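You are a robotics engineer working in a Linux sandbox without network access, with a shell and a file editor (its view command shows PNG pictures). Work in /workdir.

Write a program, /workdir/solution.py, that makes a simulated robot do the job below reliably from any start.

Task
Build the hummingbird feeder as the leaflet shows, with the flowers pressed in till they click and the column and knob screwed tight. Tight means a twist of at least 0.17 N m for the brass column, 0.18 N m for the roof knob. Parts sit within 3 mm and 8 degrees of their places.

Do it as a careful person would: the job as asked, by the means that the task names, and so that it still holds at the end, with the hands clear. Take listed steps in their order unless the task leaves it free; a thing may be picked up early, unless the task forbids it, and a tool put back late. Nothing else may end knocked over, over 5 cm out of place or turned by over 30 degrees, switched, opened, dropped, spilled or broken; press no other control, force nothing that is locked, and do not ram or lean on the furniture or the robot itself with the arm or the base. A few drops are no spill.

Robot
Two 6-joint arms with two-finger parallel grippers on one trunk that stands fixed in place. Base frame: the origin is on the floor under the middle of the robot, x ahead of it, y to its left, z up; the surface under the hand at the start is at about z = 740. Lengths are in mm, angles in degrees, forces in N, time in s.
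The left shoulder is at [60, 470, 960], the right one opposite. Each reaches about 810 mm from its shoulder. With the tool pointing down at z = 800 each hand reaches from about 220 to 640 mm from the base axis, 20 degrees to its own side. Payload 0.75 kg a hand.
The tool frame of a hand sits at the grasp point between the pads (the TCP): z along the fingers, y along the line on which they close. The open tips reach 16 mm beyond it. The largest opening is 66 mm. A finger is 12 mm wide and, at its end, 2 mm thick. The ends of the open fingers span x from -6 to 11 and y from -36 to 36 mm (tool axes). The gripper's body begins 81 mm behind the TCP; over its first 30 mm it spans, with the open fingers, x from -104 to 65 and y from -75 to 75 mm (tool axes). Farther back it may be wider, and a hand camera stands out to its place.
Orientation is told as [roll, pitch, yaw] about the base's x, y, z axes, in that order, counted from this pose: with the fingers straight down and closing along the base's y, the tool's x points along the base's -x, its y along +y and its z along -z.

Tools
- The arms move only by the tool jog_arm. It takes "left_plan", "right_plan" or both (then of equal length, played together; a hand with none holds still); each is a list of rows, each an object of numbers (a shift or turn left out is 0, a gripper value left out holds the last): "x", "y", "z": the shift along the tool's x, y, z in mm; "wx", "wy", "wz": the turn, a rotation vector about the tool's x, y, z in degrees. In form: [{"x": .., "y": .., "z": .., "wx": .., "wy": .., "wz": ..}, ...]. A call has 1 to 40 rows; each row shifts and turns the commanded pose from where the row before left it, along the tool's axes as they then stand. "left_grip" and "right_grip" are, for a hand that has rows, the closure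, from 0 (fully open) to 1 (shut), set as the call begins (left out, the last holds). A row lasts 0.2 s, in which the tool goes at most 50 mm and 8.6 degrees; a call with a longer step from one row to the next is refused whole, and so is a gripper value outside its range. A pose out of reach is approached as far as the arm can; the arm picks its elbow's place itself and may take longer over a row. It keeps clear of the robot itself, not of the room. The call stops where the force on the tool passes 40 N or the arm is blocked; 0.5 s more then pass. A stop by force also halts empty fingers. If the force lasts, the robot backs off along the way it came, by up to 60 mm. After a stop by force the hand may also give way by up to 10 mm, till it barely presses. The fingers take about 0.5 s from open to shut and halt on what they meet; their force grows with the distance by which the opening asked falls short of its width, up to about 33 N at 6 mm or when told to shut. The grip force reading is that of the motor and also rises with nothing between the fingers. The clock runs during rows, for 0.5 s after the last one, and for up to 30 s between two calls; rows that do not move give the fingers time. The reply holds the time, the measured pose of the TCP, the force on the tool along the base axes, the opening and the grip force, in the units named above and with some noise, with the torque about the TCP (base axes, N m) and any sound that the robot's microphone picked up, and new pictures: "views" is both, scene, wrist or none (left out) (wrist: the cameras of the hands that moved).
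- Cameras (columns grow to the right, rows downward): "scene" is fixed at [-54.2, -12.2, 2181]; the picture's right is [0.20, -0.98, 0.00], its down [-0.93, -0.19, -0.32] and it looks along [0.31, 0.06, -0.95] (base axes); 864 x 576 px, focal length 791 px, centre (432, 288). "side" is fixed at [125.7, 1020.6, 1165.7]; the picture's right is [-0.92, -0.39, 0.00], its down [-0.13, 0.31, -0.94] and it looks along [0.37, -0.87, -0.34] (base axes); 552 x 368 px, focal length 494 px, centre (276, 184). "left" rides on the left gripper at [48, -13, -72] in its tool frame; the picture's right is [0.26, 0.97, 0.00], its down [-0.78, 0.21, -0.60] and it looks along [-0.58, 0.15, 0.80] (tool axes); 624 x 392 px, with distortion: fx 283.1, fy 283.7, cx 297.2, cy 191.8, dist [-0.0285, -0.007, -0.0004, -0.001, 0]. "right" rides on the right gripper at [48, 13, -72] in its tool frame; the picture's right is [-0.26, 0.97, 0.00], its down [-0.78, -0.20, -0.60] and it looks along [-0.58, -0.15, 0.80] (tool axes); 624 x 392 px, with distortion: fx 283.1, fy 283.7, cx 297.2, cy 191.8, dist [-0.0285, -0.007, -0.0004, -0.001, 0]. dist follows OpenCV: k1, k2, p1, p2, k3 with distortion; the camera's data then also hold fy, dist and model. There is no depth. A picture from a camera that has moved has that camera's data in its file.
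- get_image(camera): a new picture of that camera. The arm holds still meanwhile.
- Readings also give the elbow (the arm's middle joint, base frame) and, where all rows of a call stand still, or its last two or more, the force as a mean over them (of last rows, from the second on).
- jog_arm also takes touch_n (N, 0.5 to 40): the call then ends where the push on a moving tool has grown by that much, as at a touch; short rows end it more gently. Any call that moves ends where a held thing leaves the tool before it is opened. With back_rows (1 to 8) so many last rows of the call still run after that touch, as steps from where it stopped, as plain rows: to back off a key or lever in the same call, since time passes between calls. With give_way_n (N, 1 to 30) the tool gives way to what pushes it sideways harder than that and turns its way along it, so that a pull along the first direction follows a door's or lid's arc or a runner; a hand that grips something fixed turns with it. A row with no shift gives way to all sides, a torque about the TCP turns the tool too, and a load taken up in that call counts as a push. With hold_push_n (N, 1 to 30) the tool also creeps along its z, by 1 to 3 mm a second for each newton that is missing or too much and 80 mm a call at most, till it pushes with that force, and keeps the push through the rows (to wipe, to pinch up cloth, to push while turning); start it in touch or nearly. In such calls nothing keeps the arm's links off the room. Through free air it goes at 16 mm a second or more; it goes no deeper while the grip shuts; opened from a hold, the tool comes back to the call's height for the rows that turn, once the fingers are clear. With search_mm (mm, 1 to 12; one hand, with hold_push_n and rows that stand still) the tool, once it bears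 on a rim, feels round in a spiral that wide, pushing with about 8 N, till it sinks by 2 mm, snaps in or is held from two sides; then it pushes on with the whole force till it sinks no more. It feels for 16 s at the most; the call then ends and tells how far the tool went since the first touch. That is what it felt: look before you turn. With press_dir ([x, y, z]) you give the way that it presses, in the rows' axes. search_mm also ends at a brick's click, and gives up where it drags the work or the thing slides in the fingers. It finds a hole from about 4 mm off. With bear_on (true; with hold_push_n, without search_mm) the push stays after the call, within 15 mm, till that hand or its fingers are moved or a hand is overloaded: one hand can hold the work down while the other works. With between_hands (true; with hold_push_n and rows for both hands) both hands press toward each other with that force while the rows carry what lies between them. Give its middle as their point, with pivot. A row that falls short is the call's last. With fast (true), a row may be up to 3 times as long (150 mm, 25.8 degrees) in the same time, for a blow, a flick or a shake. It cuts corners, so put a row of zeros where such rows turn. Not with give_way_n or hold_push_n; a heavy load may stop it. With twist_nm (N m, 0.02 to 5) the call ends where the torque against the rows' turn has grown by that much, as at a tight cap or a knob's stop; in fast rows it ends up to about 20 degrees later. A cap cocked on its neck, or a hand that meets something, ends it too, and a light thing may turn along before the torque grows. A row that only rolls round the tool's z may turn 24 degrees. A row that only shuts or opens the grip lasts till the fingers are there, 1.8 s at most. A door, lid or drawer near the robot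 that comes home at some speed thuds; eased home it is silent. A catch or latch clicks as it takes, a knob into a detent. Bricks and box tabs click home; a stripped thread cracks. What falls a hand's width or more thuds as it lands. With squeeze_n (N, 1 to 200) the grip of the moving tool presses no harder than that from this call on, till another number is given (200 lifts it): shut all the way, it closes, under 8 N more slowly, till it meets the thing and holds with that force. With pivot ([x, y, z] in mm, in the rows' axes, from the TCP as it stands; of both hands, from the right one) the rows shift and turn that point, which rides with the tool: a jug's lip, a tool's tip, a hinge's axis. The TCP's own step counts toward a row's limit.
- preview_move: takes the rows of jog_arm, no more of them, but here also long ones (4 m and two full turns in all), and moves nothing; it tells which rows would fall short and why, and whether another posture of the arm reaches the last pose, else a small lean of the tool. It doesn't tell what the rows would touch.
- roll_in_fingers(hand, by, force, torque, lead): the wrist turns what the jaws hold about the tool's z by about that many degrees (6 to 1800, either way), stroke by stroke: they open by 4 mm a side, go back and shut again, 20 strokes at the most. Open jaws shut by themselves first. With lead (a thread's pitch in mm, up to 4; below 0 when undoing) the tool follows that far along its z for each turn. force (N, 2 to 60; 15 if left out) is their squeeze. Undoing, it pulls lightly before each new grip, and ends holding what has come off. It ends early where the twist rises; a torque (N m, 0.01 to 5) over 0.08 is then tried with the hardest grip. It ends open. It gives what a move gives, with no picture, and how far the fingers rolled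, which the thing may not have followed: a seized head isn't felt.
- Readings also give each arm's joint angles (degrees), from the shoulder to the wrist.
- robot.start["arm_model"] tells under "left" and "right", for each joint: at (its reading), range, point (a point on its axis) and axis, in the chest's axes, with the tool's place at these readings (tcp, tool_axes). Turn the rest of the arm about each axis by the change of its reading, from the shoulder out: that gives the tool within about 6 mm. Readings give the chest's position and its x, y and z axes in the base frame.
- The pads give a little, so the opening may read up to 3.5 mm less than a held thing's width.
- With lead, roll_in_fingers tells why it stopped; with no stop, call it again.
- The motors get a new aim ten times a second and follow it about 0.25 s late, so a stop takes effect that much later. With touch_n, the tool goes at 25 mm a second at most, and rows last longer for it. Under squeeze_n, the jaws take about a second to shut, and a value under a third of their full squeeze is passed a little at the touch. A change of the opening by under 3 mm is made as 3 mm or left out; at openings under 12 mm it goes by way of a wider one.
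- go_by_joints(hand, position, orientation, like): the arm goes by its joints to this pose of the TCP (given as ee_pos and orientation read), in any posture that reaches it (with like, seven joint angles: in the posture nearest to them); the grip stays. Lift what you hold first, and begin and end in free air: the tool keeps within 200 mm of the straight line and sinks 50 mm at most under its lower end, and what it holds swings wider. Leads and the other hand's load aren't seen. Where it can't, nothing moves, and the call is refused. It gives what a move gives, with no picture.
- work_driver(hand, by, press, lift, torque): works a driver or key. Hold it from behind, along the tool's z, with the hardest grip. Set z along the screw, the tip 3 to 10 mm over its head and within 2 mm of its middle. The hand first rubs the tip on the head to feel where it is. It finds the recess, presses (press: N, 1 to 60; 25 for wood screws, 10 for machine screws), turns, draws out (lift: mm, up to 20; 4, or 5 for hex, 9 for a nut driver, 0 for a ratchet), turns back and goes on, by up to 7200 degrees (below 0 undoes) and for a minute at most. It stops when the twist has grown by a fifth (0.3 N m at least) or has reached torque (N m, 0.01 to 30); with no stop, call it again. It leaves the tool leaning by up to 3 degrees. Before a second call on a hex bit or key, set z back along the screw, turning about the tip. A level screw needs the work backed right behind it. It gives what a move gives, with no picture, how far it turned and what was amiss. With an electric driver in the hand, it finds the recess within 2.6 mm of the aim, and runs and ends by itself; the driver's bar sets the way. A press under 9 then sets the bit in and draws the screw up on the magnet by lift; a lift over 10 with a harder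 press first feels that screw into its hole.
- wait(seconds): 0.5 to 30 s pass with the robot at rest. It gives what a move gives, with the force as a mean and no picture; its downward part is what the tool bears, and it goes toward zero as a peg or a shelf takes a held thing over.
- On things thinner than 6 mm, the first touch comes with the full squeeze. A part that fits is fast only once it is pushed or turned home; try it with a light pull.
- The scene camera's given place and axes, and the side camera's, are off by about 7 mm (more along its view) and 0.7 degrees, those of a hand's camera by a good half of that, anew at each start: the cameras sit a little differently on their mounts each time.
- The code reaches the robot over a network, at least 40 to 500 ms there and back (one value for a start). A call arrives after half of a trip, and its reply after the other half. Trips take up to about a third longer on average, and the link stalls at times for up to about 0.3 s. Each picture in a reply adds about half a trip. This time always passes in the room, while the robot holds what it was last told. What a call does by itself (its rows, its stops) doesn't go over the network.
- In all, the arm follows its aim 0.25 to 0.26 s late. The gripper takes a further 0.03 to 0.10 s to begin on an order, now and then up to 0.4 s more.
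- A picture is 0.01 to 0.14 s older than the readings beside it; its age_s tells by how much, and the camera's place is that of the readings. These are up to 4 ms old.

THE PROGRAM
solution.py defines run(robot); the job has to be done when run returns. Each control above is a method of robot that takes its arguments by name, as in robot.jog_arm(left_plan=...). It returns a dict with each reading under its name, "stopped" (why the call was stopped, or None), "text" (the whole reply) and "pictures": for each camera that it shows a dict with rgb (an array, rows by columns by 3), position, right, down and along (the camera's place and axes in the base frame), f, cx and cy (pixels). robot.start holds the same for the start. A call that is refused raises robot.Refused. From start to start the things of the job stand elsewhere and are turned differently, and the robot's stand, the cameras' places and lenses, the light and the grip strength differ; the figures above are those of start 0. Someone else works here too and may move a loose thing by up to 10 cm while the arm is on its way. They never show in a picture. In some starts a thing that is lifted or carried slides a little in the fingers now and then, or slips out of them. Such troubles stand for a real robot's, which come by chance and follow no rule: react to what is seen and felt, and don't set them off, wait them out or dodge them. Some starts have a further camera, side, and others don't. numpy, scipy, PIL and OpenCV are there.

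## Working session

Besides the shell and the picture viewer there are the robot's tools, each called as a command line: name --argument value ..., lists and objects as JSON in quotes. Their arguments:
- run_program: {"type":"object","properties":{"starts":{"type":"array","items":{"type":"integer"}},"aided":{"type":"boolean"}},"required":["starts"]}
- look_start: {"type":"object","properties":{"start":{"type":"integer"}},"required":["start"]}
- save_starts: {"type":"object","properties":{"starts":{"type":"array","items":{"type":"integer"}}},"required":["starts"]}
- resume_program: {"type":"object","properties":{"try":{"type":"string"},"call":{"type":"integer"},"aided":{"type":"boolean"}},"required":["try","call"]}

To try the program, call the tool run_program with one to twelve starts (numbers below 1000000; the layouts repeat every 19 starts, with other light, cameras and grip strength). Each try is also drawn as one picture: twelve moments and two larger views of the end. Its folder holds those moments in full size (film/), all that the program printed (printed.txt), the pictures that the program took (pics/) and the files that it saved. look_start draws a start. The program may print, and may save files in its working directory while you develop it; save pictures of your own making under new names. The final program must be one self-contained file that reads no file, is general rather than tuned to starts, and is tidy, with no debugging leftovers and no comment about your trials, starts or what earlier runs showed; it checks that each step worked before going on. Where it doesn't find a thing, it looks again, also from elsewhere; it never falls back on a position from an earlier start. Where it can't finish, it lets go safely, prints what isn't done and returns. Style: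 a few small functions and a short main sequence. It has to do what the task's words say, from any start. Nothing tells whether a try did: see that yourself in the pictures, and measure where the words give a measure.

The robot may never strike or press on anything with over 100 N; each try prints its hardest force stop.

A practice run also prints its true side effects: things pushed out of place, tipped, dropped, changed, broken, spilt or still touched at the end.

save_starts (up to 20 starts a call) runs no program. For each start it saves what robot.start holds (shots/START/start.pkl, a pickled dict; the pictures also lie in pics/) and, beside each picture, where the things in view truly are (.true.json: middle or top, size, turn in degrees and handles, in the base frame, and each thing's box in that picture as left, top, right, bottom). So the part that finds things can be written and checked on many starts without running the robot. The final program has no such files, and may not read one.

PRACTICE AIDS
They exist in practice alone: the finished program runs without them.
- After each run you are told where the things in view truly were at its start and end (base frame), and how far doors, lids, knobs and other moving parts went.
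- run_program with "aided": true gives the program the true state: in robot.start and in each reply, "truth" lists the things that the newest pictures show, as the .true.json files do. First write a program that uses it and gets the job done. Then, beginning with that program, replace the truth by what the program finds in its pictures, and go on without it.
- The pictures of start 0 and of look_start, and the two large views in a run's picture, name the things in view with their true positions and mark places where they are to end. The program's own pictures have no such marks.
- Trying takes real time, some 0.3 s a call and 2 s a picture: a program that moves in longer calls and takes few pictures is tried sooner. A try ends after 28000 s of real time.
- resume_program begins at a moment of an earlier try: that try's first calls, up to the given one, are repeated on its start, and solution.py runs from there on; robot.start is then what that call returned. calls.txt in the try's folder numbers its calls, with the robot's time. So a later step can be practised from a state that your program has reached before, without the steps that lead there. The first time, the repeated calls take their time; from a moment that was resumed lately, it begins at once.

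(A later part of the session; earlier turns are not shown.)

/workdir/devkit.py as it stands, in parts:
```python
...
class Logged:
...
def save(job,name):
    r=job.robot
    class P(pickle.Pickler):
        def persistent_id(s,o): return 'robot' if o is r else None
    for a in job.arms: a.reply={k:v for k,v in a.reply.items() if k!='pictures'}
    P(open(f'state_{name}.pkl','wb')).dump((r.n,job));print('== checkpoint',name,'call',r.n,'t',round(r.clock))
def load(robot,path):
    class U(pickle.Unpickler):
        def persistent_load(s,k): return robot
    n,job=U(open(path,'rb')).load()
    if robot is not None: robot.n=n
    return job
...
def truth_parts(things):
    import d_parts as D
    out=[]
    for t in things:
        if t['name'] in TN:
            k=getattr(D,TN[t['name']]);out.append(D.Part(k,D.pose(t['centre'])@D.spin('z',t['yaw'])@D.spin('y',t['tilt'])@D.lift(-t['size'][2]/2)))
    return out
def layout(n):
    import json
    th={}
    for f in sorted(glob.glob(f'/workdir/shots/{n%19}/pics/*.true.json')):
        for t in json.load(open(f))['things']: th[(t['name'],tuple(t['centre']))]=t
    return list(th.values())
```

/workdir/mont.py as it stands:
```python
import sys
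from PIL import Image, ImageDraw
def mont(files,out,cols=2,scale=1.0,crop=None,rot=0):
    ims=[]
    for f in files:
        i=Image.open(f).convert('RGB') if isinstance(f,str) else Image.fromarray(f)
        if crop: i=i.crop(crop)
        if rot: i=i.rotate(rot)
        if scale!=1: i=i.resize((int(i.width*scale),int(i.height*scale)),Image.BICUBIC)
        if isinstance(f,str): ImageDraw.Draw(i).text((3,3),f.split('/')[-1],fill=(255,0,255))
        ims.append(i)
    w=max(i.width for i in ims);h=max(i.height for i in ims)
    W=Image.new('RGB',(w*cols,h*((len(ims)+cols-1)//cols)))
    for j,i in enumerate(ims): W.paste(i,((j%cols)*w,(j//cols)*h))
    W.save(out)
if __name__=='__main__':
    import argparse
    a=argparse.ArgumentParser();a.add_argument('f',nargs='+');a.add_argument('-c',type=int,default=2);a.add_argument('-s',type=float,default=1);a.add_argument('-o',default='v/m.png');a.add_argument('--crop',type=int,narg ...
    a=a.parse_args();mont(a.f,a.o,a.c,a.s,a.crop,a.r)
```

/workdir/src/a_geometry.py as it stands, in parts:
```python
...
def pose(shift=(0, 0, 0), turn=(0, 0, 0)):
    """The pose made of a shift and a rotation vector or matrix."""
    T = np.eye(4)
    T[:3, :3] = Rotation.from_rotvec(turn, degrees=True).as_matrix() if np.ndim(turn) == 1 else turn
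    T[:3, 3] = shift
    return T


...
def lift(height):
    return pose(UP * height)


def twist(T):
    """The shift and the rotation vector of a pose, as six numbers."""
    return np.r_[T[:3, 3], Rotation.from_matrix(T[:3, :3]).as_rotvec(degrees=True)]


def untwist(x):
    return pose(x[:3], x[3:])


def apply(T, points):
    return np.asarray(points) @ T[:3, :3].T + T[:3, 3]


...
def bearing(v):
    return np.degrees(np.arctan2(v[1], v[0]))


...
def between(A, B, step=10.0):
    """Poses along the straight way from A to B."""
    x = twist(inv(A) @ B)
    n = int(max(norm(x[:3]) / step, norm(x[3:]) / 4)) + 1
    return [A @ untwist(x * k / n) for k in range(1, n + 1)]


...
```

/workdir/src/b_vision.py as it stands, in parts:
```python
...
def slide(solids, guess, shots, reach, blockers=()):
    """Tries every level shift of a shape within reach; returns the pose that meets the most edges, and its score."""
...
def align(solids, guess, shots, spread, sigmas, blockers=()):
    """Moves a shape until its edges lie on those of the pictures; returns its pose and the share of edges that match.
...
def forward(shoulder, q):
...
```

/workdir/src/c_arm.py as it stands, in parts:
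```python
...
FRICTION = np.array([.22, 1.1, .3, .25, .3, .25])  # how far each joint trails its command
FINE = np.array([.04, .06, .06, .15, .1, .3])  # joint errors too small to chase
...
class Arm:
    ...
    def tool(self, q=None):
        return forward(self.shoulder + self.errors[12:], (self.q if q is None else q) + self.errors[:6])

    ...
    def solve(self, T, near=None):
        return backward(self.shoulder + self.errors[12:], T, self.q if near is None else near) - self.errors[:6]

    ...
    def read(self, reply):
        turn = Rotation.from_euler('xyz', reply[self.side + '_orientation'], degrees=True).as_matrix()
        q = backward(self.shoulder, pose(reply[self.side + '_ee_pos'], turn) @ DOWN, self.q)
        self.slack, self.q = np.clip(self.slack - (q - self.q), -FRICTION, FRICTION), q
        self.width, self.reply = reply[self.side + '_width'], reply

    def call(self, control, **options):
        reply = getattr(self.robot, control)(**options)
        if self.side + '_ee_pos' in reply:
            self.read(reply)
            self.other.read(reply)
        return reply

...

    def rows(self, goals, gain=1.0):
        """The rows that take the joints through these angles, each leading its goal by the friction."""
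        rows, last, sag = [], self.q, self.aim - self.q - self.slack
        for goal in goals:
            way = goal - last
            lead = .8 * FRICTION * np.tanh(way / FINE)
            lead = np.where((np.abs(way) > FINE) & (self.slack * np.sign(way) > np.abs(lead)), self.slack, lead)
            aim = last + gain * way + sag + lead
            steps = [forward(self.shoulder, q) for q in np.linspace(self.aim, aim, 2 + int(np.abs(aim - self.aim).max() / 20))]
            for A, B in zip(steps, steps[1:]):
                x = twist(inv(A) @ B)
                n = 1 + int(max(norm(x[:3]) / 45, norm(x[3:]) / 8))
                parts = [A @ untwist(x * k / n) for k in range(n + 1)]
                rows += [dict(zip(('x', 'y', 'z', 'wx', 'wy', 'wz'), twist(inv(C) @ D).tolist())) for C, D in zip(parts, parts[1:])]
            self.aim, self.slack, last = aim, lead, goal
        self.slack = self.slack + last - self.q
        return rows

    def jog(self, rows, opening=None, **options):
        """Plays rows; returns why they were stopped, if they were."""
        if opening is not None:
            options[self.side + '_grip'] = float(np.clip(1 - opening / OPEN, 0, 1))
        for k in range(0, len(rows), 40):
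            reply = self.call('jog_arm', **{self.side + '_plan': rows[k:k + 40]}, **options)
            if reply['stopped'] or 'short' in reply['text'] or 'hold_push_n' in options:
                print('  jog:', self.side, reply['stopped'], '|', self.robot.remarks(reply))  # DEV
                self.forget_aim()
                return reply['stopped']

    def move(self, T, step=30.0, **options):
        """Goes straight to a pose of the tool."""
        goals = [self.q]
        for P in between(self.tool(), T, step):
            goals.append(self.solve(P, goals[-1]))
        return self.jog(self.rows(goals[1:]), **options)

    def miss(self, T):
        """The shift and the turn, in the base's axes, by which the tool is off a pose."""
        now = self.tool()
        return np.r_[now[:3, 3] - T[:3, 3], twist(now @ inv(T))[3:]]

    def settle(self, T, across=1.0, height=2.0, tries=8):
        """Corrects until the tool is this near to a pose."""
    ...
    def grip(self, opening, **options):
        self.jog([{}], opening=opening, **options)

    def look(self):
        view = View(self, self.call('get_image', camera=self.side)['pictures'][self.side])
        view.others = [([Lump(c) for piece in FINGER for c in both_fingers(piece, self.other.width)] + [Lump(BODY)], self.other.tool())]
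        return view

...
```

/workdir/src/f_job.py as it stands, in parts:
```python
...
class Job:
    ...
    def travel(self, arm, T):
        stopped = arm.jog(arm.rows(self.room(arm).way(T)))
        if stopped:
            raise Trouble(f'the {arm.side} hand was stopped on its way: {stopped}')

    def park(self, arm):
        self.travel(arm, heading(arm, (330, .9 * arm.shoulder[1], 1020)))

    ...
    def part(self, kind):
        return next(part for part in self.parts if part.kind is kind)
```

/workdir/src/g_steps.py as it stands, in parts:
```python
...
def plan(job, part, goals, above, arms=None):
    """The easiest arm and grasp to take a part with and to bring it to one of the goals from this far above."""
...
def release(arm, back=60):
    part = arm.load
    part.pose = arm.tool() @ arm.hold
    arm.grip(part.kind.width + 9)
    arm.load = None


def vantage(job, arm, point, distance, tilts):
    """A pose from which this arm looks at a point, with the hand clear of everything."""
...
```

resume_program --try "008_start0" --call 38 --aided true

```text
start 0: the program crashed; ended at 144 s after 15 calls; force stops 0; side effects: wfeeder foot is still touched; picture: runs/010_start0/film.png
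truly, at the start (base frame, mm): feeder foot middle [535.0, 43.0, 824.0], turned -90.0 degrees; ant moat middle [390.0, 308.0, 757.0], turned -125.0 degrees; bamboo spacer middle [503.0, 305.0, 757.0], turned 70.0 degrees; perch ring middle [500.0, 472.0, 750.0], turned 92.0 degrees; nectar basin middle [546.0, 194.0, 754.0], turned -86.0 degrees; feeder cover middle [549.0, -109.0, 750.0], turned -86.0 degrees; feeder roof middle [538.0, -267.0, 757.0], turned -90.0 degrees; feeder flower middle [363.0, -202.0, 753.0], turned 90.0 degrees; feeder flower middle [428.0, 136.0, 753.0], turned 38.0 degrees; feeder flower middle [327.0, -88.0, 753.0], turned -63.0 degrees; feeder flower middle [404.0, 34.0, 753.0], turned -102.0 degrees; brass column middle [346.0, -154.0, 751.0], turned -180.0 degrees; roof knob middle [436.0, -325.0, 763.0], turned 165.0 degrees; shaft cap middle [435.0, -441.0, 758.0], turned -90.0 degrees; crab trap leaflet middle [731.0, -157.0, 873.0], turned 90.0 degrees
truly, at the end (base frame, mm): feeder foot middle [539.0, 39.0, 827.0], turned -132.0 degrees; ant moat middle [390.0, 308.0, 757.0], turned -125.0 degrees; bamboo spacer middle [503.0, 305.0, 757.0], turned 70.0 degrees; perch ring middle [500.0, 472.0, 750.0], turned 92.0 degrees; nectar basin middle [546.0, 194.0, 754.0], turned -86.0 degrees; feeder cover middle [549.0, -109.0, 750.0], turned -86.0 degrees; feeder roof middle [538.0, -267.0, 757.0], turned -90.0 degrees; feeder flower middle [363.0, -202.0, 753.0], turned 90.0 degrees; feeder flower middle [428.0, 136.0, 753.0], turned 38.0 degrees; feeder flower middle [327.0, -88.0, 753.0], turned -63.0 degrees; feeder flower middle [404.0, 34.0, 753.0], turned -102.0 degrees; brass column middle [346.0, -154.0, 751.0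], turned -180.0 degrees; roof knob middle [436.0, -325.0, 763.0], turned 165.0 degrees; shaft cap middle [435.0, -441.0, 758.0], turned -90.0 degrees; crab trap leaflet middle [731.0, -157.0, 873.0], turned 90.0 degrees; steel thumb nut middle [435.0, -511.0, 757.0], turned -90.0 degrees
  plan foot left 37 tilt 35 [-52.  52.  48.  38.  62. -60.] [-47.  43.  65.   7.  39.   1.]
  seen [ 0.91 -1.51 -0.12  0.06  0.05  1.67] 0.64
  gripped 12.0 [-0.73  0.27 -0.53  0.2  -0.12 -0.69]
  hold [-0.73  1.16  0.77  0.99  0.27 -0.18] 0.52 11.8
  jog: left stopped in row 10 (left hand): the arm was blocked; the commanded pose is now the measured one | stops so far: 1 / stopped in row 10 (left hand): the arm was blocked; the commanded pose is now the measured one
Traceback (most recent call last):
  File "solution.py", line 13, in run
    job.travel(arm,lift(40)@goal@inv(arm.hold));T=goal@inv(arm.hold)
    ~~~~~~~~~~^^^^^^^^^^^^^^^^^^^^^^^^^^^^^^^^^
  File "/workdir/src/f_job.py", line 20, in travel
    raise Trouble(f'the {arm.side} hand was stopped on its way: {stopped}')
a_geometry.Trouble: the left hand was stopped on its way: stopped in row 10 (left hand): the arm was blocked; the commanded pose is now the measured one
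```

```bash
cd /workdir && cut -c1-230 runs/010_start0/calls.log; ls runs/010_start0/film runs/010_start0/pics; cat runs/010_start0/calls.txt | tail -3 | cut -c1-300
```

```text
39 122.4 jog_arm {'right_plan': 9} | [337.4, -416.7, 1019.8] [0.1, -1.5, 8.2] [2.2, 0.3, 0.0] [-0.04, 0.11, 0.02] 65.9 0.0 | None 
40 127.7 jog_arm {'left_plan': 22} | [496.8, 31.8, 947.3] [8.7, -39.6, -7.7] [-3.5, 4.0, -1.1] [0.06, 0.06, 0.09] 65.9 0.0 | None 
41 127.7 get_image {'camera': 'left'} | None None None None None None | None taken
42 130.0 jog_arm {'left_plan': 2, 'left_grip': 0.6818181818181819} | [522.3, 31.6, 910.8] [8.9, -39.6, -6.0] [-5.9, 7.9, 0.0] [0.12, 0.08, 0.09] 21.4 0.1 | None 
43 131.0 jog_arm {'left_plan': 1} | [522.1, 31.6, 908.4] [8.7, -39.6, -5.8] [3.7, -6.9, 0.2] [0.06, 0.11, 0.11] 21.4 0.0 | None 
44 132.0 jog_arm {'left_plan': 1} | [519.9, 34.2, 902.2] [9.6, -39.0, -6.5] [5.4, -7.5, 0.2] [0.07, 0.05, 0.11] 21.4 0.1 | None 
45 133.1 jog_arm {'left_plan': 1} | [519.5, 34.5, 902.5] [10.0, -38.8, -7.1] [2.8, -4.1, -2.0] [0.01, -0.02, -0.04] 21.4 0.1 | None 
46 134.1 jog_arm {'left_plan': 1} | [520.3, 34.4, 908.9] [9.1, -38.8, -6.4] [-0.2, -1.6, -3.4] [0.05, -0.07, -0.02] 21.4 0.0 | None 
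47 135.6 jog_arm {'left_plan': 3} | [536.0, 32.5, 900.2] [8.0, -39.4, -5.6] [-6.5, 7.6, -0.7] [0.15, 0.01, 0.1] 21.4 0.1 | None 
48 136.8 jog_arm {'left_plan': 1} | [535.7, 31.7, 896.7] [8.2, -39.9, -6.0] [-0.1, -0.4, 2.4] [0.08, 0.07, 0.11] 21.4 0.0 | None 
49 137.8 jog_arm {'left_plan': 1} | [534.0, 34.3, 890.5] [8.9, -39.2, -6.5] [1.1, -1.3, 1.8] [0.05, -0.01, 0.0] 21.4 0.1 | None 
50 139.1 jog_arm {'left_plan': 1, 'left_grip': 1.0} | [534.0, 34.1, 890.1] [9.3, -39.2, -7.3] [1.9, -3.6, 3.9] [-0.01, 0.06, -0.18] 12.0 32.7 | None 
51 140.3 jog_arm {'left_plan': 2} | [529.1, 39.0, 903.8] [11.3, -36.3, -7.2] [-3.3, 5.0, -15.3] [-0.08, -0.19, -0.06] 11.8 32.9 | None 
52 140.3 get_image {'camera': 'left'} | None None None None None None | None taken
53 143.9 jog_arm {'left_plan': 10} | [532.1, 32.2, 881.3] [10.8, -28.3, -52.4] [0.1, 1.9, -2.7] [-0.26, 0.03, -0.02] 11.9 32.9 | stopped in row 10 (left hand): the arm was blocked; the commanded pose is now the measured one stops 
runs/010_start0/film:
00_119s.png
01_119s.png
02_128s.png
03_128s.png
04_128s.png
05_136s.png
06_136s.png
07_144s.png
08_144s.png
09_144s.png
10_144s.png
11_144s.png

runs/010_start0/pics:
055_right.json
055_right.png
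059_left.json
059_left.png
071_left.json
071_left.png
51 140.3 s jog_arm
52 140.7 s get_image
53 143.9 s jog_arm
```

```bash
cd /workdir && python3 mont.py runs/010_start0/film/11_144s.png runs/010_start0/pics/071_left.png -c 2 -s 0.9 -o v/m.png
```

```text
(no output)
```

View /workdir/v/m.png

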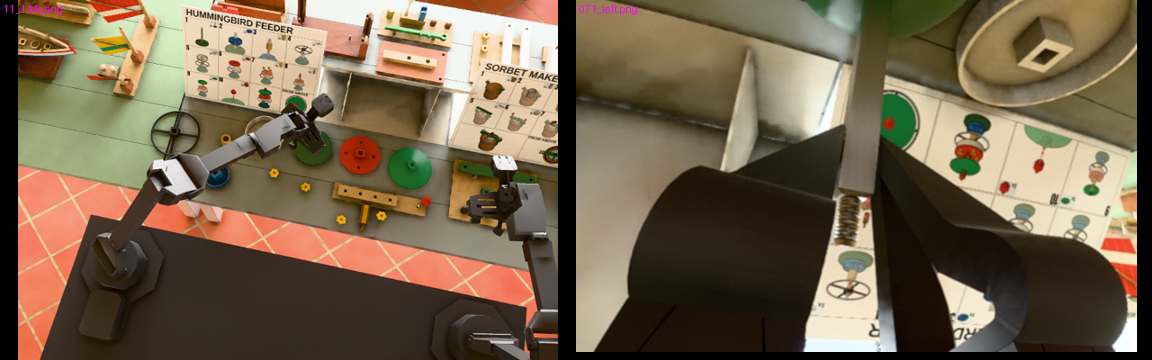

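```bash
cd /workdir && python3 - <<'E'
s=open('/workdir/src/c_arm.py').read()
a=s.index("    def rows(");b=s.index("    def jog(")
s=s[:a]+'''    def rows_to(self, aim):
        """The rows that take the command to these joint angles."""
        A, B = forward(self.shoulder, self.aim), forward(self.shoulder, aim)
        x = twist(inv(A) @ B)
        n = 1 + int(max(norm(x[:3]) / 45, norm(x[3:]) / 8))
        stops = [untwist(x * k / n) for k in range(n + 1)]
        self.aim, self.slack = aim, self.slack + aim - self.aim
        return [dict(zip(('x', 'y', 'z', 'wx', 'wy', 'wz'), twist(inv(C) @ D).tolist())) for C, D in zip(stops, stops[1:])]

    def rows(self, goals, gain=1.0):
        """The rows that take the joints through these angles, each command leading its goal by the friction."""
        rows, last, lead, sag = [], self.q, self.slack, self.aim - self.q - self.slack
        for goal in goals:
            way = goal - last
            needed = .8 * FRICTION * np.tanh(way / FINE)
            lead = np.where((np.abs(way) > FINE) & (lead * np.sign(way) > np.abs(needed)), lead, needed)
            rows += self.rows_to(last + gain * way + sag + lead)
            last = goal
        return rows

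    def push(self, shift=(0, 0, 0), turn=(0, 0, 0), step=10.0, **options):
        """Shifts and turns the command in the base's axes, however the hand follows."""
        A = self.tool(self.aim)
        B = pose(A[:3, 3] + shift, turn) @ pose(turn=A[:3, :3])
        return self.jog([row for T in between(A, B, step) for row in self.rows_to(self.solve(T, self.aim))], **options)

'''+s[b:]
open('/workdir/src/c_arm.py','w').write(s)
E
cat > solution.py <<'E'
import sys
sys.path.insert(0,'/workdir')
from devkit import *
from g_steps import *
def run(robot):
    R=Logged(robot);job=load(R,'/workdir/runs/008_start0/state_survey.pkl');job.floor=CRUISE;job.wall=625
    job.parts=truth_parts(layout(0))
    for p,T in zip(job.parts,pickle.load(open('/workdir/v/poses0.pkl','rb'))): p.pose=T
    L,Rt=job.arms;foot=job.part(FOOT);job.park(Rt)
    z=foot.pose[2,3]
    arm,G,goal=plan(job,foot,[pose([520,12,z],[0,0,45+90*k]) for k in range(4)],10)
    T=foot.pose@G@pose([0,1.5,0]);job.travel(arm,T@lift(-40));arm.move(T,opening=25);arm.settle(T);arm.grip(0);T=arm.tool()
    def say(tag):
        r=arm.call('wait',seconds=.5);print(tag,arm.miss(T),'aim',(arm.tool(arm.aim)[:3,3]-arm.tool()[:3,3]).round(),r['left_wrist_force'],r['left_moment'])
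    say('0')
    for i in range(5): arm.push([0,0,5]);say('up')
    for i in range(8): arm.push([-5,0,0]);say('x')
    for i in range(6): arm.push([0,-5,0]);say('y')
    for i in range(6): arm.push(turn=[0,0,-7]);say('turn')
    arm.push([0,0,-20]);say('down');arm.grip(40);say('open')
E
```

```text
(no output)
```

resume_program --try "008_start0" --call 38 --aided true

```text
start 0: the program ran to its end; ended at 206 s after 64 calls; force stops 0; side effects: none; picture: runs/011_start0/film.png
truly, at the start (base frame, mm): feeder foot middle [535.0, 43.0, 824.0], turned -90.0 degrees; ant moat middle [390.0, 308.0, 757.0], turned -125.0 degrees; bamboo spacer middle [503.0, 305.0, 757.0], turned 70.0 degrees; perch ring middle [500.0, 472.0, 750.0], turned 92.0 degrees; nectar basin middle [546.0, 194.0, 754.0], turned -86.0 degrees; feeder cover middle [549.0, -109.0, 750.0], turned -86.0 degrees; feeder roof middle [538.0, -267.0, 757.0], turned -90.0 degrees; feeder flower middle [363.0, -202.0, 753.0], turned 90.0 degrees; feeder flower middle [428.0, 136.0, 753.0], turned 38.0 degrees; feeder flower middle [327.0, -88.0, 753.0], turned -63.0 degrees; feeder flower middle [404.0, 34.0, 753.0], turned -102.0 degrees; brass column middle [346.0, -154.0, 751.0], turned -180.0 degrees; roof knob middle [436.0, -325.0, 763.0], turned 165.0 degrees; shaft cap middle [435.0, -441.0, 758.0], turned -90.0 degrees; crab trap leaflet middle [731.0, -157.0, 873.0], turned 90.0 degrees
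truly, at the end (base frame, mm): feeder foot middle [493.0, 21.0, 824.0], turned -130.0 degrees; ant moat middle [390.0, 308.0, 757.0], turned -125.0 degrees; bamboo spacer middle [503.0, 305.0, 757.0], turned 70.0 degrees; perch ring middle [500.0, 472.0, 750.0], turned 92.0 degrees; nectar basin middle [546.0, 194.0, 754.0], turned -86.0 degrees; feeder cover middle [549.0, -109.0, 750.0], turned -86.0 degrees; feeder roof middle [538.0, -267.0, 757.0], turned -90.0 degrees; feeder flower middle [363.0, -202.0, 753.0], turned 90.0 degrees; feeder flower middle [428.0, 136.0, 753.0], turned 38.0 degrees; feeder flower middle [327.0, -88.0, 753.0], turned -63.0 degrees; feeder flower middle [404.0, 34.0, 753.0], turned -102.0 degrees; brass column middle [346.0, -154.0, 751.0], turned -180.0 degrees; roof knob middle [436.0, -325.0, 763.0], turned 165.0 degrees; shaft cap middle [435.0, -441.0, 758.0], turned -90.0 degrees; steel thumb nut middle [435.0, -511.0, 757.0], turned -90.0 degrees; crab trap leaflet middle [731.0, -157.0, 873.0], turned 90.0 degrees
 [-2.34  4.73  2.2   1.08  1.84  0.59] aim [ 7. -3. 40.] [-3.2, 5.7, -15.7] [-0.05, -0.19, -0.08]
up [-1.83  4.57  6.73  1.08  1.83  0.5 ] aim [ 6. -3. 41.] [-4.6, 5.9, -16.1] [0.03, -0.19, -0.09]
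x [-5.35  4.31  2.57  1.31  2.25  0.65] aim [ 5. -3. 45.] [6.1, -7.7, -14.5] [0.06, -0.02, 0.01]
x [-8.02  4.89  0.34  1.71  1.88  0.96] aim [ 2. -3. 47.] [10.3, -13.6, -9.1] [-0.09, -0.16, 0.11]
x [-10.09   7.5   -0.86   1.5    1.78   1.62] aim [-1. -6. 48.] [12.6, -14.6, -9.8] [-0.27, -0.15, 0.18]
x [-11.31   8.59  -0.72   1.42   1.45   2.05] aim [-5. -7. 48.] [15.7, -16.5, -9.1] [-0.28, -0.21, 0.19]
x [-17.21   7.64   1.9    1.36   1.29   1.88] aim [-4. -6. 46.] [15.6, -14.9, -7.7] [-0.26, -0.1, 0.14]
x [-22.5    8.37   3.3    1.44   1.09   1.66] aim [-3. -7. 44.] [14.3, -14.5, -8.4] [-0.14, -0.1, 0.13]
x [-26.9    8.6    3.78   1.55   1.02   1.69] aim [-4. -7. 44.] [13.6, -14.2, -8.2] [-0.06, -0.18, 0.04]
x [-30.89   9.33   4.59   1.57   0.96   1.76] aim [-5. -8. 43.] [15.4, -14.6, -8.7] [-0.16, -0.24, 0.12]
y [-42.34   0.61   5.5    1.56   2.09   0.97] aim [ 7. -4. 42.] [-1.9, 2.9, -15.9] [-0.04, -0.04, -0.06]
y [-41.32  -4.68  14.88   0.87   1.51   0.97] aim [ 6. -4. 33.] [-5.6, 6.5, -14.3] [-0.01, 0.0, -0.1]
y [-41.02 -11.15  23.49   0.28   1.1    0.8 ] aim [ 5. -2. 24.] [-6.3, 9.5, -13.8] [-0.02, -0.01, -0.09]
y [-40.98 -15.8   23.68   0.29   1.11   0.59] aim [ 5. -3. 24.] [-7.1, 11.0, -14.3] [-0.02, 0.05, -0.06]
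y [-41.86 -21.13  23.03   0.41   1.06   0.73] aim [ 6. -2. 25.] [-7.5, 11.8, -13.6] [-0.09, 0.15, -0.11]
y [-41.8  -25.97  23.73   0.42   0.9    0.71] aim [ 6. -3. 24.] [-6.9, 12.2, -15.2] [-0.02, 0.07, -0.07]
turn [-37.96 -25.9    1.24   0.95   1.51  -5.09] aim [ 2. -3. 46.] [13.8, -16.8, -10.4] [-0.24, -0.07, 0.24]
turn [-40.15 -29.22   0.9    0.71   1.9  -12.66] aim [ 4.  1. 47.] [13.1, -18.4, -9.0] [-0.26, -0.05, 0.12]
turn [-43.72 -31.85   0.59   0.6    2.22 -20.3 ] aim [ 8.  3. 47.] [8.7, -15.4, -11.0] [-0.25, -0.01, 0.1]
turn [-48.54 -33.34  -0.55   0.99   2.79 -28.01] aim [13.  5. 48.] [6.3, -15.2, -9.3] [0.04, -0.08, 0.01]
turn [-44.37 -27.96  -0.11   1.04   3.29 -34.58] aim [ 9. -1. 48.] [6.8, -10.8, -11.4] [0.09, -0.1, -0.01]
turn [-40.23 -23.44  -0.03   0.77   3.53 -41.54] aim [ 4. -5. 48.] [7.6, -9.9, -10.6] [0.32, -0.16, 0.09]
down [-38.24 -24.17   1.07  -0.1    1.85 -41.69] aim [ 2. -4. 27.] [3.2, -3.6, -5.6] [0.48, -0.05, 0.18]
open [-36.78 -25.85   6.52  -0.64   0.97 -41.69] aim [ 1. -3. 21.] [4.0, -4.5, -1.8] [0.06, 0.03, 0.04]
```

```bash
cd /workdir && head -7 runs/011_start0/printed.txt; cut -c1-190 runs/011_start0/calls.log | sed -n '2,16p'
```

```text
  plan foot left 37 tilt 35 [-52.  52.  48.  38.  62. -60.] [-47.  43.  65.   7.  39.   1.]
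0 [-0.   0.1  0.  -0.  -0.   0. ] aim [ 4.  1. 23.] [8.3, -10.6, -0.5] [0.08, -0.03, 0.08]
up [-0.11  0.51  0.08  0.01  0.01  0.11] aim [ 4.  1. 28.] [7.9, -8.7, -2.1] [-0.21, -0.32, -0.08]
up [-1.99  2.82 -0.62  0.51  0.88  0.38] aim [ 6. -1. 33.] [-1.6, 0.7, -7.9] [-0.22, -0.37, -0.11]
up [-2.09  4.82  0.71  0.89  1.55  0.57] aim [ 6. -3. 37.] [-5.6, 6.4, -10.4] [0.01, -0.2, -0.07]
up [-2.34  4.73  2.2   1.08  1.84  0.59] aim [ 7. -3. 40.] [-3.2, 5.7, -15.7] [-0.05, -0.19, -0.08]
up [-1.83  4.57  6.73  1.08  1.83  0.5 ] aim [ 6. -3. 41.] [-4.6, 5.9, -16.1] [0.03, -0.19, -0.09]
40 128.1 jog_arm {'left_plan': 24} | [512.5, 32.6, 924.2] [8.7, -39.5, -7.7] [0.0, -1.1, 1.2] [0.08, 0.1, 0.11] 65.9 0.0 | None 
41 129.9 jog_arm {'left_plan': 2, 'left_grip': 0.6212121212121212} | [536.0, 34.9, 884.6] [9.8, -38.8, -8.6] [-6.7, 8.0, 0.7] [0.09, -0.01, 0.05] 25.3 0.0 | None 
42 130.9 jog_arm {'left_plan': 1} | [535.2, 34.4, 881.9] [9.2, -38.5, -8.3] [4.9, -7.4, 0.3] [0.1, 0.07, 0.06] 25.3 0.0 | None 
43 132.1 jog_arm {'left_plan': 1} | [535.5, 36.4, 880.3] [9.6, -38.3, -8.6] [6.4, -8.8, -1.9] [-0.12, -0.01, -0.12] 25.3 0.1 | None 
44 133.1 jog_arm {'left_plan': 1} | [535.8, 36.8, 885.0] [9.5, -38.6, -8.4] [4.9, -6.4, -1.5] [-0.06, -0.02, -0.01] 25.3 0.0 | None 
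45 134.2 jog_arm {'left_plan': 1} | [535.2, 36.4, 888.0] [9.2, -38.6, -8.3] [5.7, -6.5, -1.9] [0.07, 0.07, 0.04] 25.3 0.1 | None 
46 135.2 jog_arm {'left_plan': 1} | [536.1, 36.1, 891.4] [8.8, -39.1, -8.0] [3.1, -5.5, -2.4] [-0.11, -0.04, -0.04] 25.3 0.0 | None 
47 136.4 jog_arm {'left_plan': 1, 'left_grip': 1.0} | [535.6, 34.5, 892.5] [8.5, -39.2, -8.1] [7.9, -12.2, -0.8] [0.12, 0.11, 0.09] 11.8 32.7 | None 
48 137.8 wait {'seconds': 0.5} | [337.2, -415.9, 1020.1] [0.1, -1.6, 8.3] [1.6, -0.4, -0.5] [0.02, 0.0, 0.03] 65.9 0.0 | None 
49 138.9 jog_arm {'left_plan': 1} | [535.6, 34.7, 892.5] [8.5, -39.2, -8.0] [9.2, -10.1, -3.3] [-0.19, -0.31, -0.13] 11.8 33.4 | None 
50 140.2 wait {'seconds': 0.5} | [337.2, -415.9, 1020.1] [0.1, -1.7, 8.3] [1.1, -0.1, 0.4] [0.01, 0.11, -0.03] 65.9 0.1 | None 
51 141.3 jog_arm {'left_plan': 1} | [535.0, 36.0, 892.5] [8.6, -38.8, -7.8] [1.6, -3.3, -3.9] [-0.27, -0.19, -0.05] 11.8 33.3 | None 
52 142.7 wait {'seconds': 0.5} | [337.2, -415.9, 1020.1] [0.1, -1.7, 8.3] [1.5, -0.7, 0.8] [0.0, 0.08, -0.01] 65.9 0.1 | None 
53 143.7 jog_arm {'left_plan': 1} | [533.3, 39.2, 892.3] [9.4, -37.7, -8.0] [-3.8, 5.8, -8.8] [-0.17, -0.25, -0.1] 11.8 32.7 | None 
54 145.1 wait {'seconds': 0.5} | [337.2, -415.9, 1020.1] [0.1, -1.7, 8.3] [1.9, 0.1, -0.2] [-0.01, 0.06, -0.01] 65.9 0.0 | None 
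```

```bash
cd /workdir
cat >> src/g_steps.py <<'E'


def drag(arm, goal):
    """Slides the heavy foot over the table, taking about half of its weight."""
    start = arm.tool()
    for _ in range(12):
        if arm.reply[arm.side + '_wrist_force'][2] < -8 or arm.miss(start)[2] > 2:
            break
        arm.push(4 * UP)
    for _ in range(40):
        miss = -arm.miss(goal @ inv(arm.hold))
        print('   drag', miss, arm.reply[arm.side + '_wrist_force'])  # DEV
        if norm(miss[:2]) < 4 and abs(miss[5]) < 3:
            break
        share = min(.8, 25 / norm(miss[:2]), 12 / abs(miss[5]))
        arm.push([*miss[:2] * share, min(0, miss[2] + 2) / 2], miss[5] * share * UP, step=4)
    arm.slack = np.zeros(6)
    arm.push(arm.tool()[:3, 3] - arm.tool(arm.aim)[:3, 3] + 5 * UP, step=5)
E
cat > solution.py <<'E'
import sys
sys.path.insert(0,'/workdir')
from devkit import *
from g_steps import *
def run(robot):
    R=Logged(robot);job=load(R,'/workdir/runs/008_start0/state_survey.pkl');job.floor=CRUISE;job.wall=625
    job.parts=truth_parts(layout(0))
    for p,T in zip(job.parts,pickle.load(open('/workdir/v/poses0.pkl','rb'))): p.pose=T
    L,Rt=job.arms;foot=job.part(FOOT);job.park(Rt)
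    z=foot.pose[2,3]
    arm,G,goal=plan(job,foot,[pose([520,12,z],[0,0,45+90*k]) for k in range(4)],10)
    T=foot.pose@G@pose([0,1.5,0]);job.travel(arm,T@lift(-40));arm.move(T,opening=25);arm.settle(T);arm.grip(0);arm.load,arm.hold=foot,inv(arm.tool())@foot.pose
    drag(arm,goal)
    release(arm);arm.move(arm.tool()@lift(-70),opening=66);foot.pose=pose([*foot.pose[:2,3],z],[0,0,bearing(foot.pose[:,0])])
    job.shots=[]
    for arm in job.arms:
        job.park(arm.other)
        for d,tilts in((45,[35]),(45,[55]),(45,[80]),(130,[40])):
            job.travel(arm,vantage(job,arm,apply(foot.pose,[0,0,155 if d<100 else 90]),d,tilts));job.shots.append((arm.look(),HERE))
    foot.pose,s=slide(FOOT.solids,foot.pose,job.shots,8)
    for sh in(job.shots[:4],job.shots[4:],job.shots):
        T,s=align(FOOT.solids,foot.pose,sh,[3,3,3,.3,.3,4],(4,3,2,1.5,1,1));print(twist(inv(goal)@T),s)
    foot.pose=T;save(job,'foot')
E
```

```text
(no output)
```

resume_program --try "008_start0" --call 38 --aided true

```text
start 0: the program ran to its end; ended at 204 s after 43 calls; force stops 0; side effects: none; picture: runs/012_start0/film.png
truly, at the start (base frame, mm): feeder foot middle [535.0, 43.0, 824.0], turned -90.0 degrees; ant moat middle [390.0, 308.0, 757.0], turned -125.0 degrees; bamboo spacer middle [503.0, 305.0, 757.0], turned 70.0 degrees; perch ring middle [500.0, 472.0, 750.0], turned 92.0 degrees; nectar basin middle [546.0, 194.0, 754.0], turned -86.0 degrees; feeder cover middle [549.0, -109.0, 750.0], turned -86.0 degrees; feeder roof middle [538.0, -267.0, 757.0], turned -90.0 degrees; feeder flower middle [363.0, -202.0, 753.0], turned 90.0 degrees; feeder flower middle [428.0, 136.0, 753.0], turned 38.0 degrees; feeder flower middle [327.0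, -88.0, 753.0], turned -63.0 degrees; feeder flower middle [404.0, 34.0, 753.0], turned -102.0 degrees; brass column middle [346.0, -154.0, 751.0], turned -180.0 degrees; roof knob middle [436.0, -325.0, 763.0], turned 165.0 degrees; shaft cap middle [435.0, -441.0, 758.0], turned -90.0 degrees; crab trap leaflet middle [731.0, -157.0, 873.0], turned 90.0 degrees
truly, at the end (base frame, mm): feeder foot middle [514.0, 20.0, 824.0], turned -134.0 degrees; ant moat middle [390.0, 308.0, 757.0], turned -125.0 degrees; bamboo spacer middle [503.0, 305.0, 757.0], turned 70.0 degrees; perch ring middle [500.0, 472.0, 750.0], turned 92.0 degrees; nectar basin middle [546.0, 194.0, 754.0], turned -86.0 degrees; feeder cover middle [549.0, -109.0, 750.0], turned -86.0 degrees; feeder roof middle [538.0, -267.0, 757.0], turned -90.0 degrees; feeder flower middle [363.0, -202.0, 753.0], turned 90.0 degrees; feeder flower middle [428.0, 136.0, 753.0], turned 38.0 degrees; feeder flower middle [327.0, -88.0, 753.0], turned -63.0 degrees; feeder flower middle [404.0, 34.0, 753.0], turned -102.0 degrees; brass column middle [346.0, -154.0, 751.0], turned -180.0 degrees; roof knob middle [436.0, -325.0, 763.0], turned 165.0 degrees; crab trap leaflet middle [731.0, -157.0, 873.0], turned 90.0 degrees; shaft cap middle [435.0, -441.0, 758.0], turned -90.0 degrees; hummingbird feeder leaflet middle [729.0, 267.0, 873.0], turned -90.0 degrees
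  plan foot left 37 tilt 35 [-52.  52.  48.  38.  62. -60.] [-47.  43.  65.   7.  39.   1.]
   drag [-15.25 -22.34   0.37  -1.33  -0.92 -45.83] [-7.2, 10.0, -10.5]
   drag [-19.2  -21.72   0.58  -1.03  -0.48 -35.64] [7.9, -6.8, -0.3]
   drag [-10.95  -9.9   -0.35  -1.06  -0.26 -22.3 ] [12.5, -11.1, -2.2]
   drag [-2.44 -2.33 -0.2  -1.03 -0.56 -9.78] [10.6, -11.2, -1.1]
   drag [ 3.48  2.19  0.05 -0.91 -0.56 -1.22] [6.7, -11.1, -0.7]
   drag [ 4.08  2.54  0.02 -0.77 -0.68 -0.28] [3.4, -8.5, -3.1]
   drag [ 4.18  2.39 -0.07 -0.71 -0.8   0.22] [0.8, -7.1, -4.1]
   drag [ 3.7   1.5  -0.47 -0.69 -1.11  0.22] [-6.8, -0.8, -6.1]
  jog: left None | left hand out of reach, approached as far as the arm can: row 17 (row 17: joint 4 at its end (1 is at the shoulder); short by 20.0 mm and 7.0 degrees)
  jog: left None | left hand out of reach, approached as far as the arm can: row 2 (row 2: joint 4 at its end (1 is at the shoulder); short by 16.0 mm and 4.0 degrees)
[ 3.55 -3.18 -0.01  0.03  0.22  1.03] 0.5103758960380069
[ 4.23 -2.46  0.26  0.02  0.27 -0.2 ] 0.6693905274665096
[ 3.99 -2.51  0.05  0.05  0.14  0.19] 0.6007166934866687
== checkpoint foot call 81 t 204
```

```bash
cd /workdir; ls; wc -l src/*.py devkit.py gfit.py solution.py
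```

```text
__pycache__
arm.py
core.py
devkit.py
dump.py
geo.py
gfit.py
lib0.py
mont.py
old
pics
runs
shots
solution.py
src
start0
t1.py
t2.py
v
  167 src/a_geometry.py
  245 src/b_vision.py
  139 src/c_arm.py
   48 src/d_parts.py
   69 src/e_paths.py
   39 src/f_job.py
   85 src/g_steps.py
   54 devkit.py
   32 gfit.py
   23 solution.py
  901 total
```

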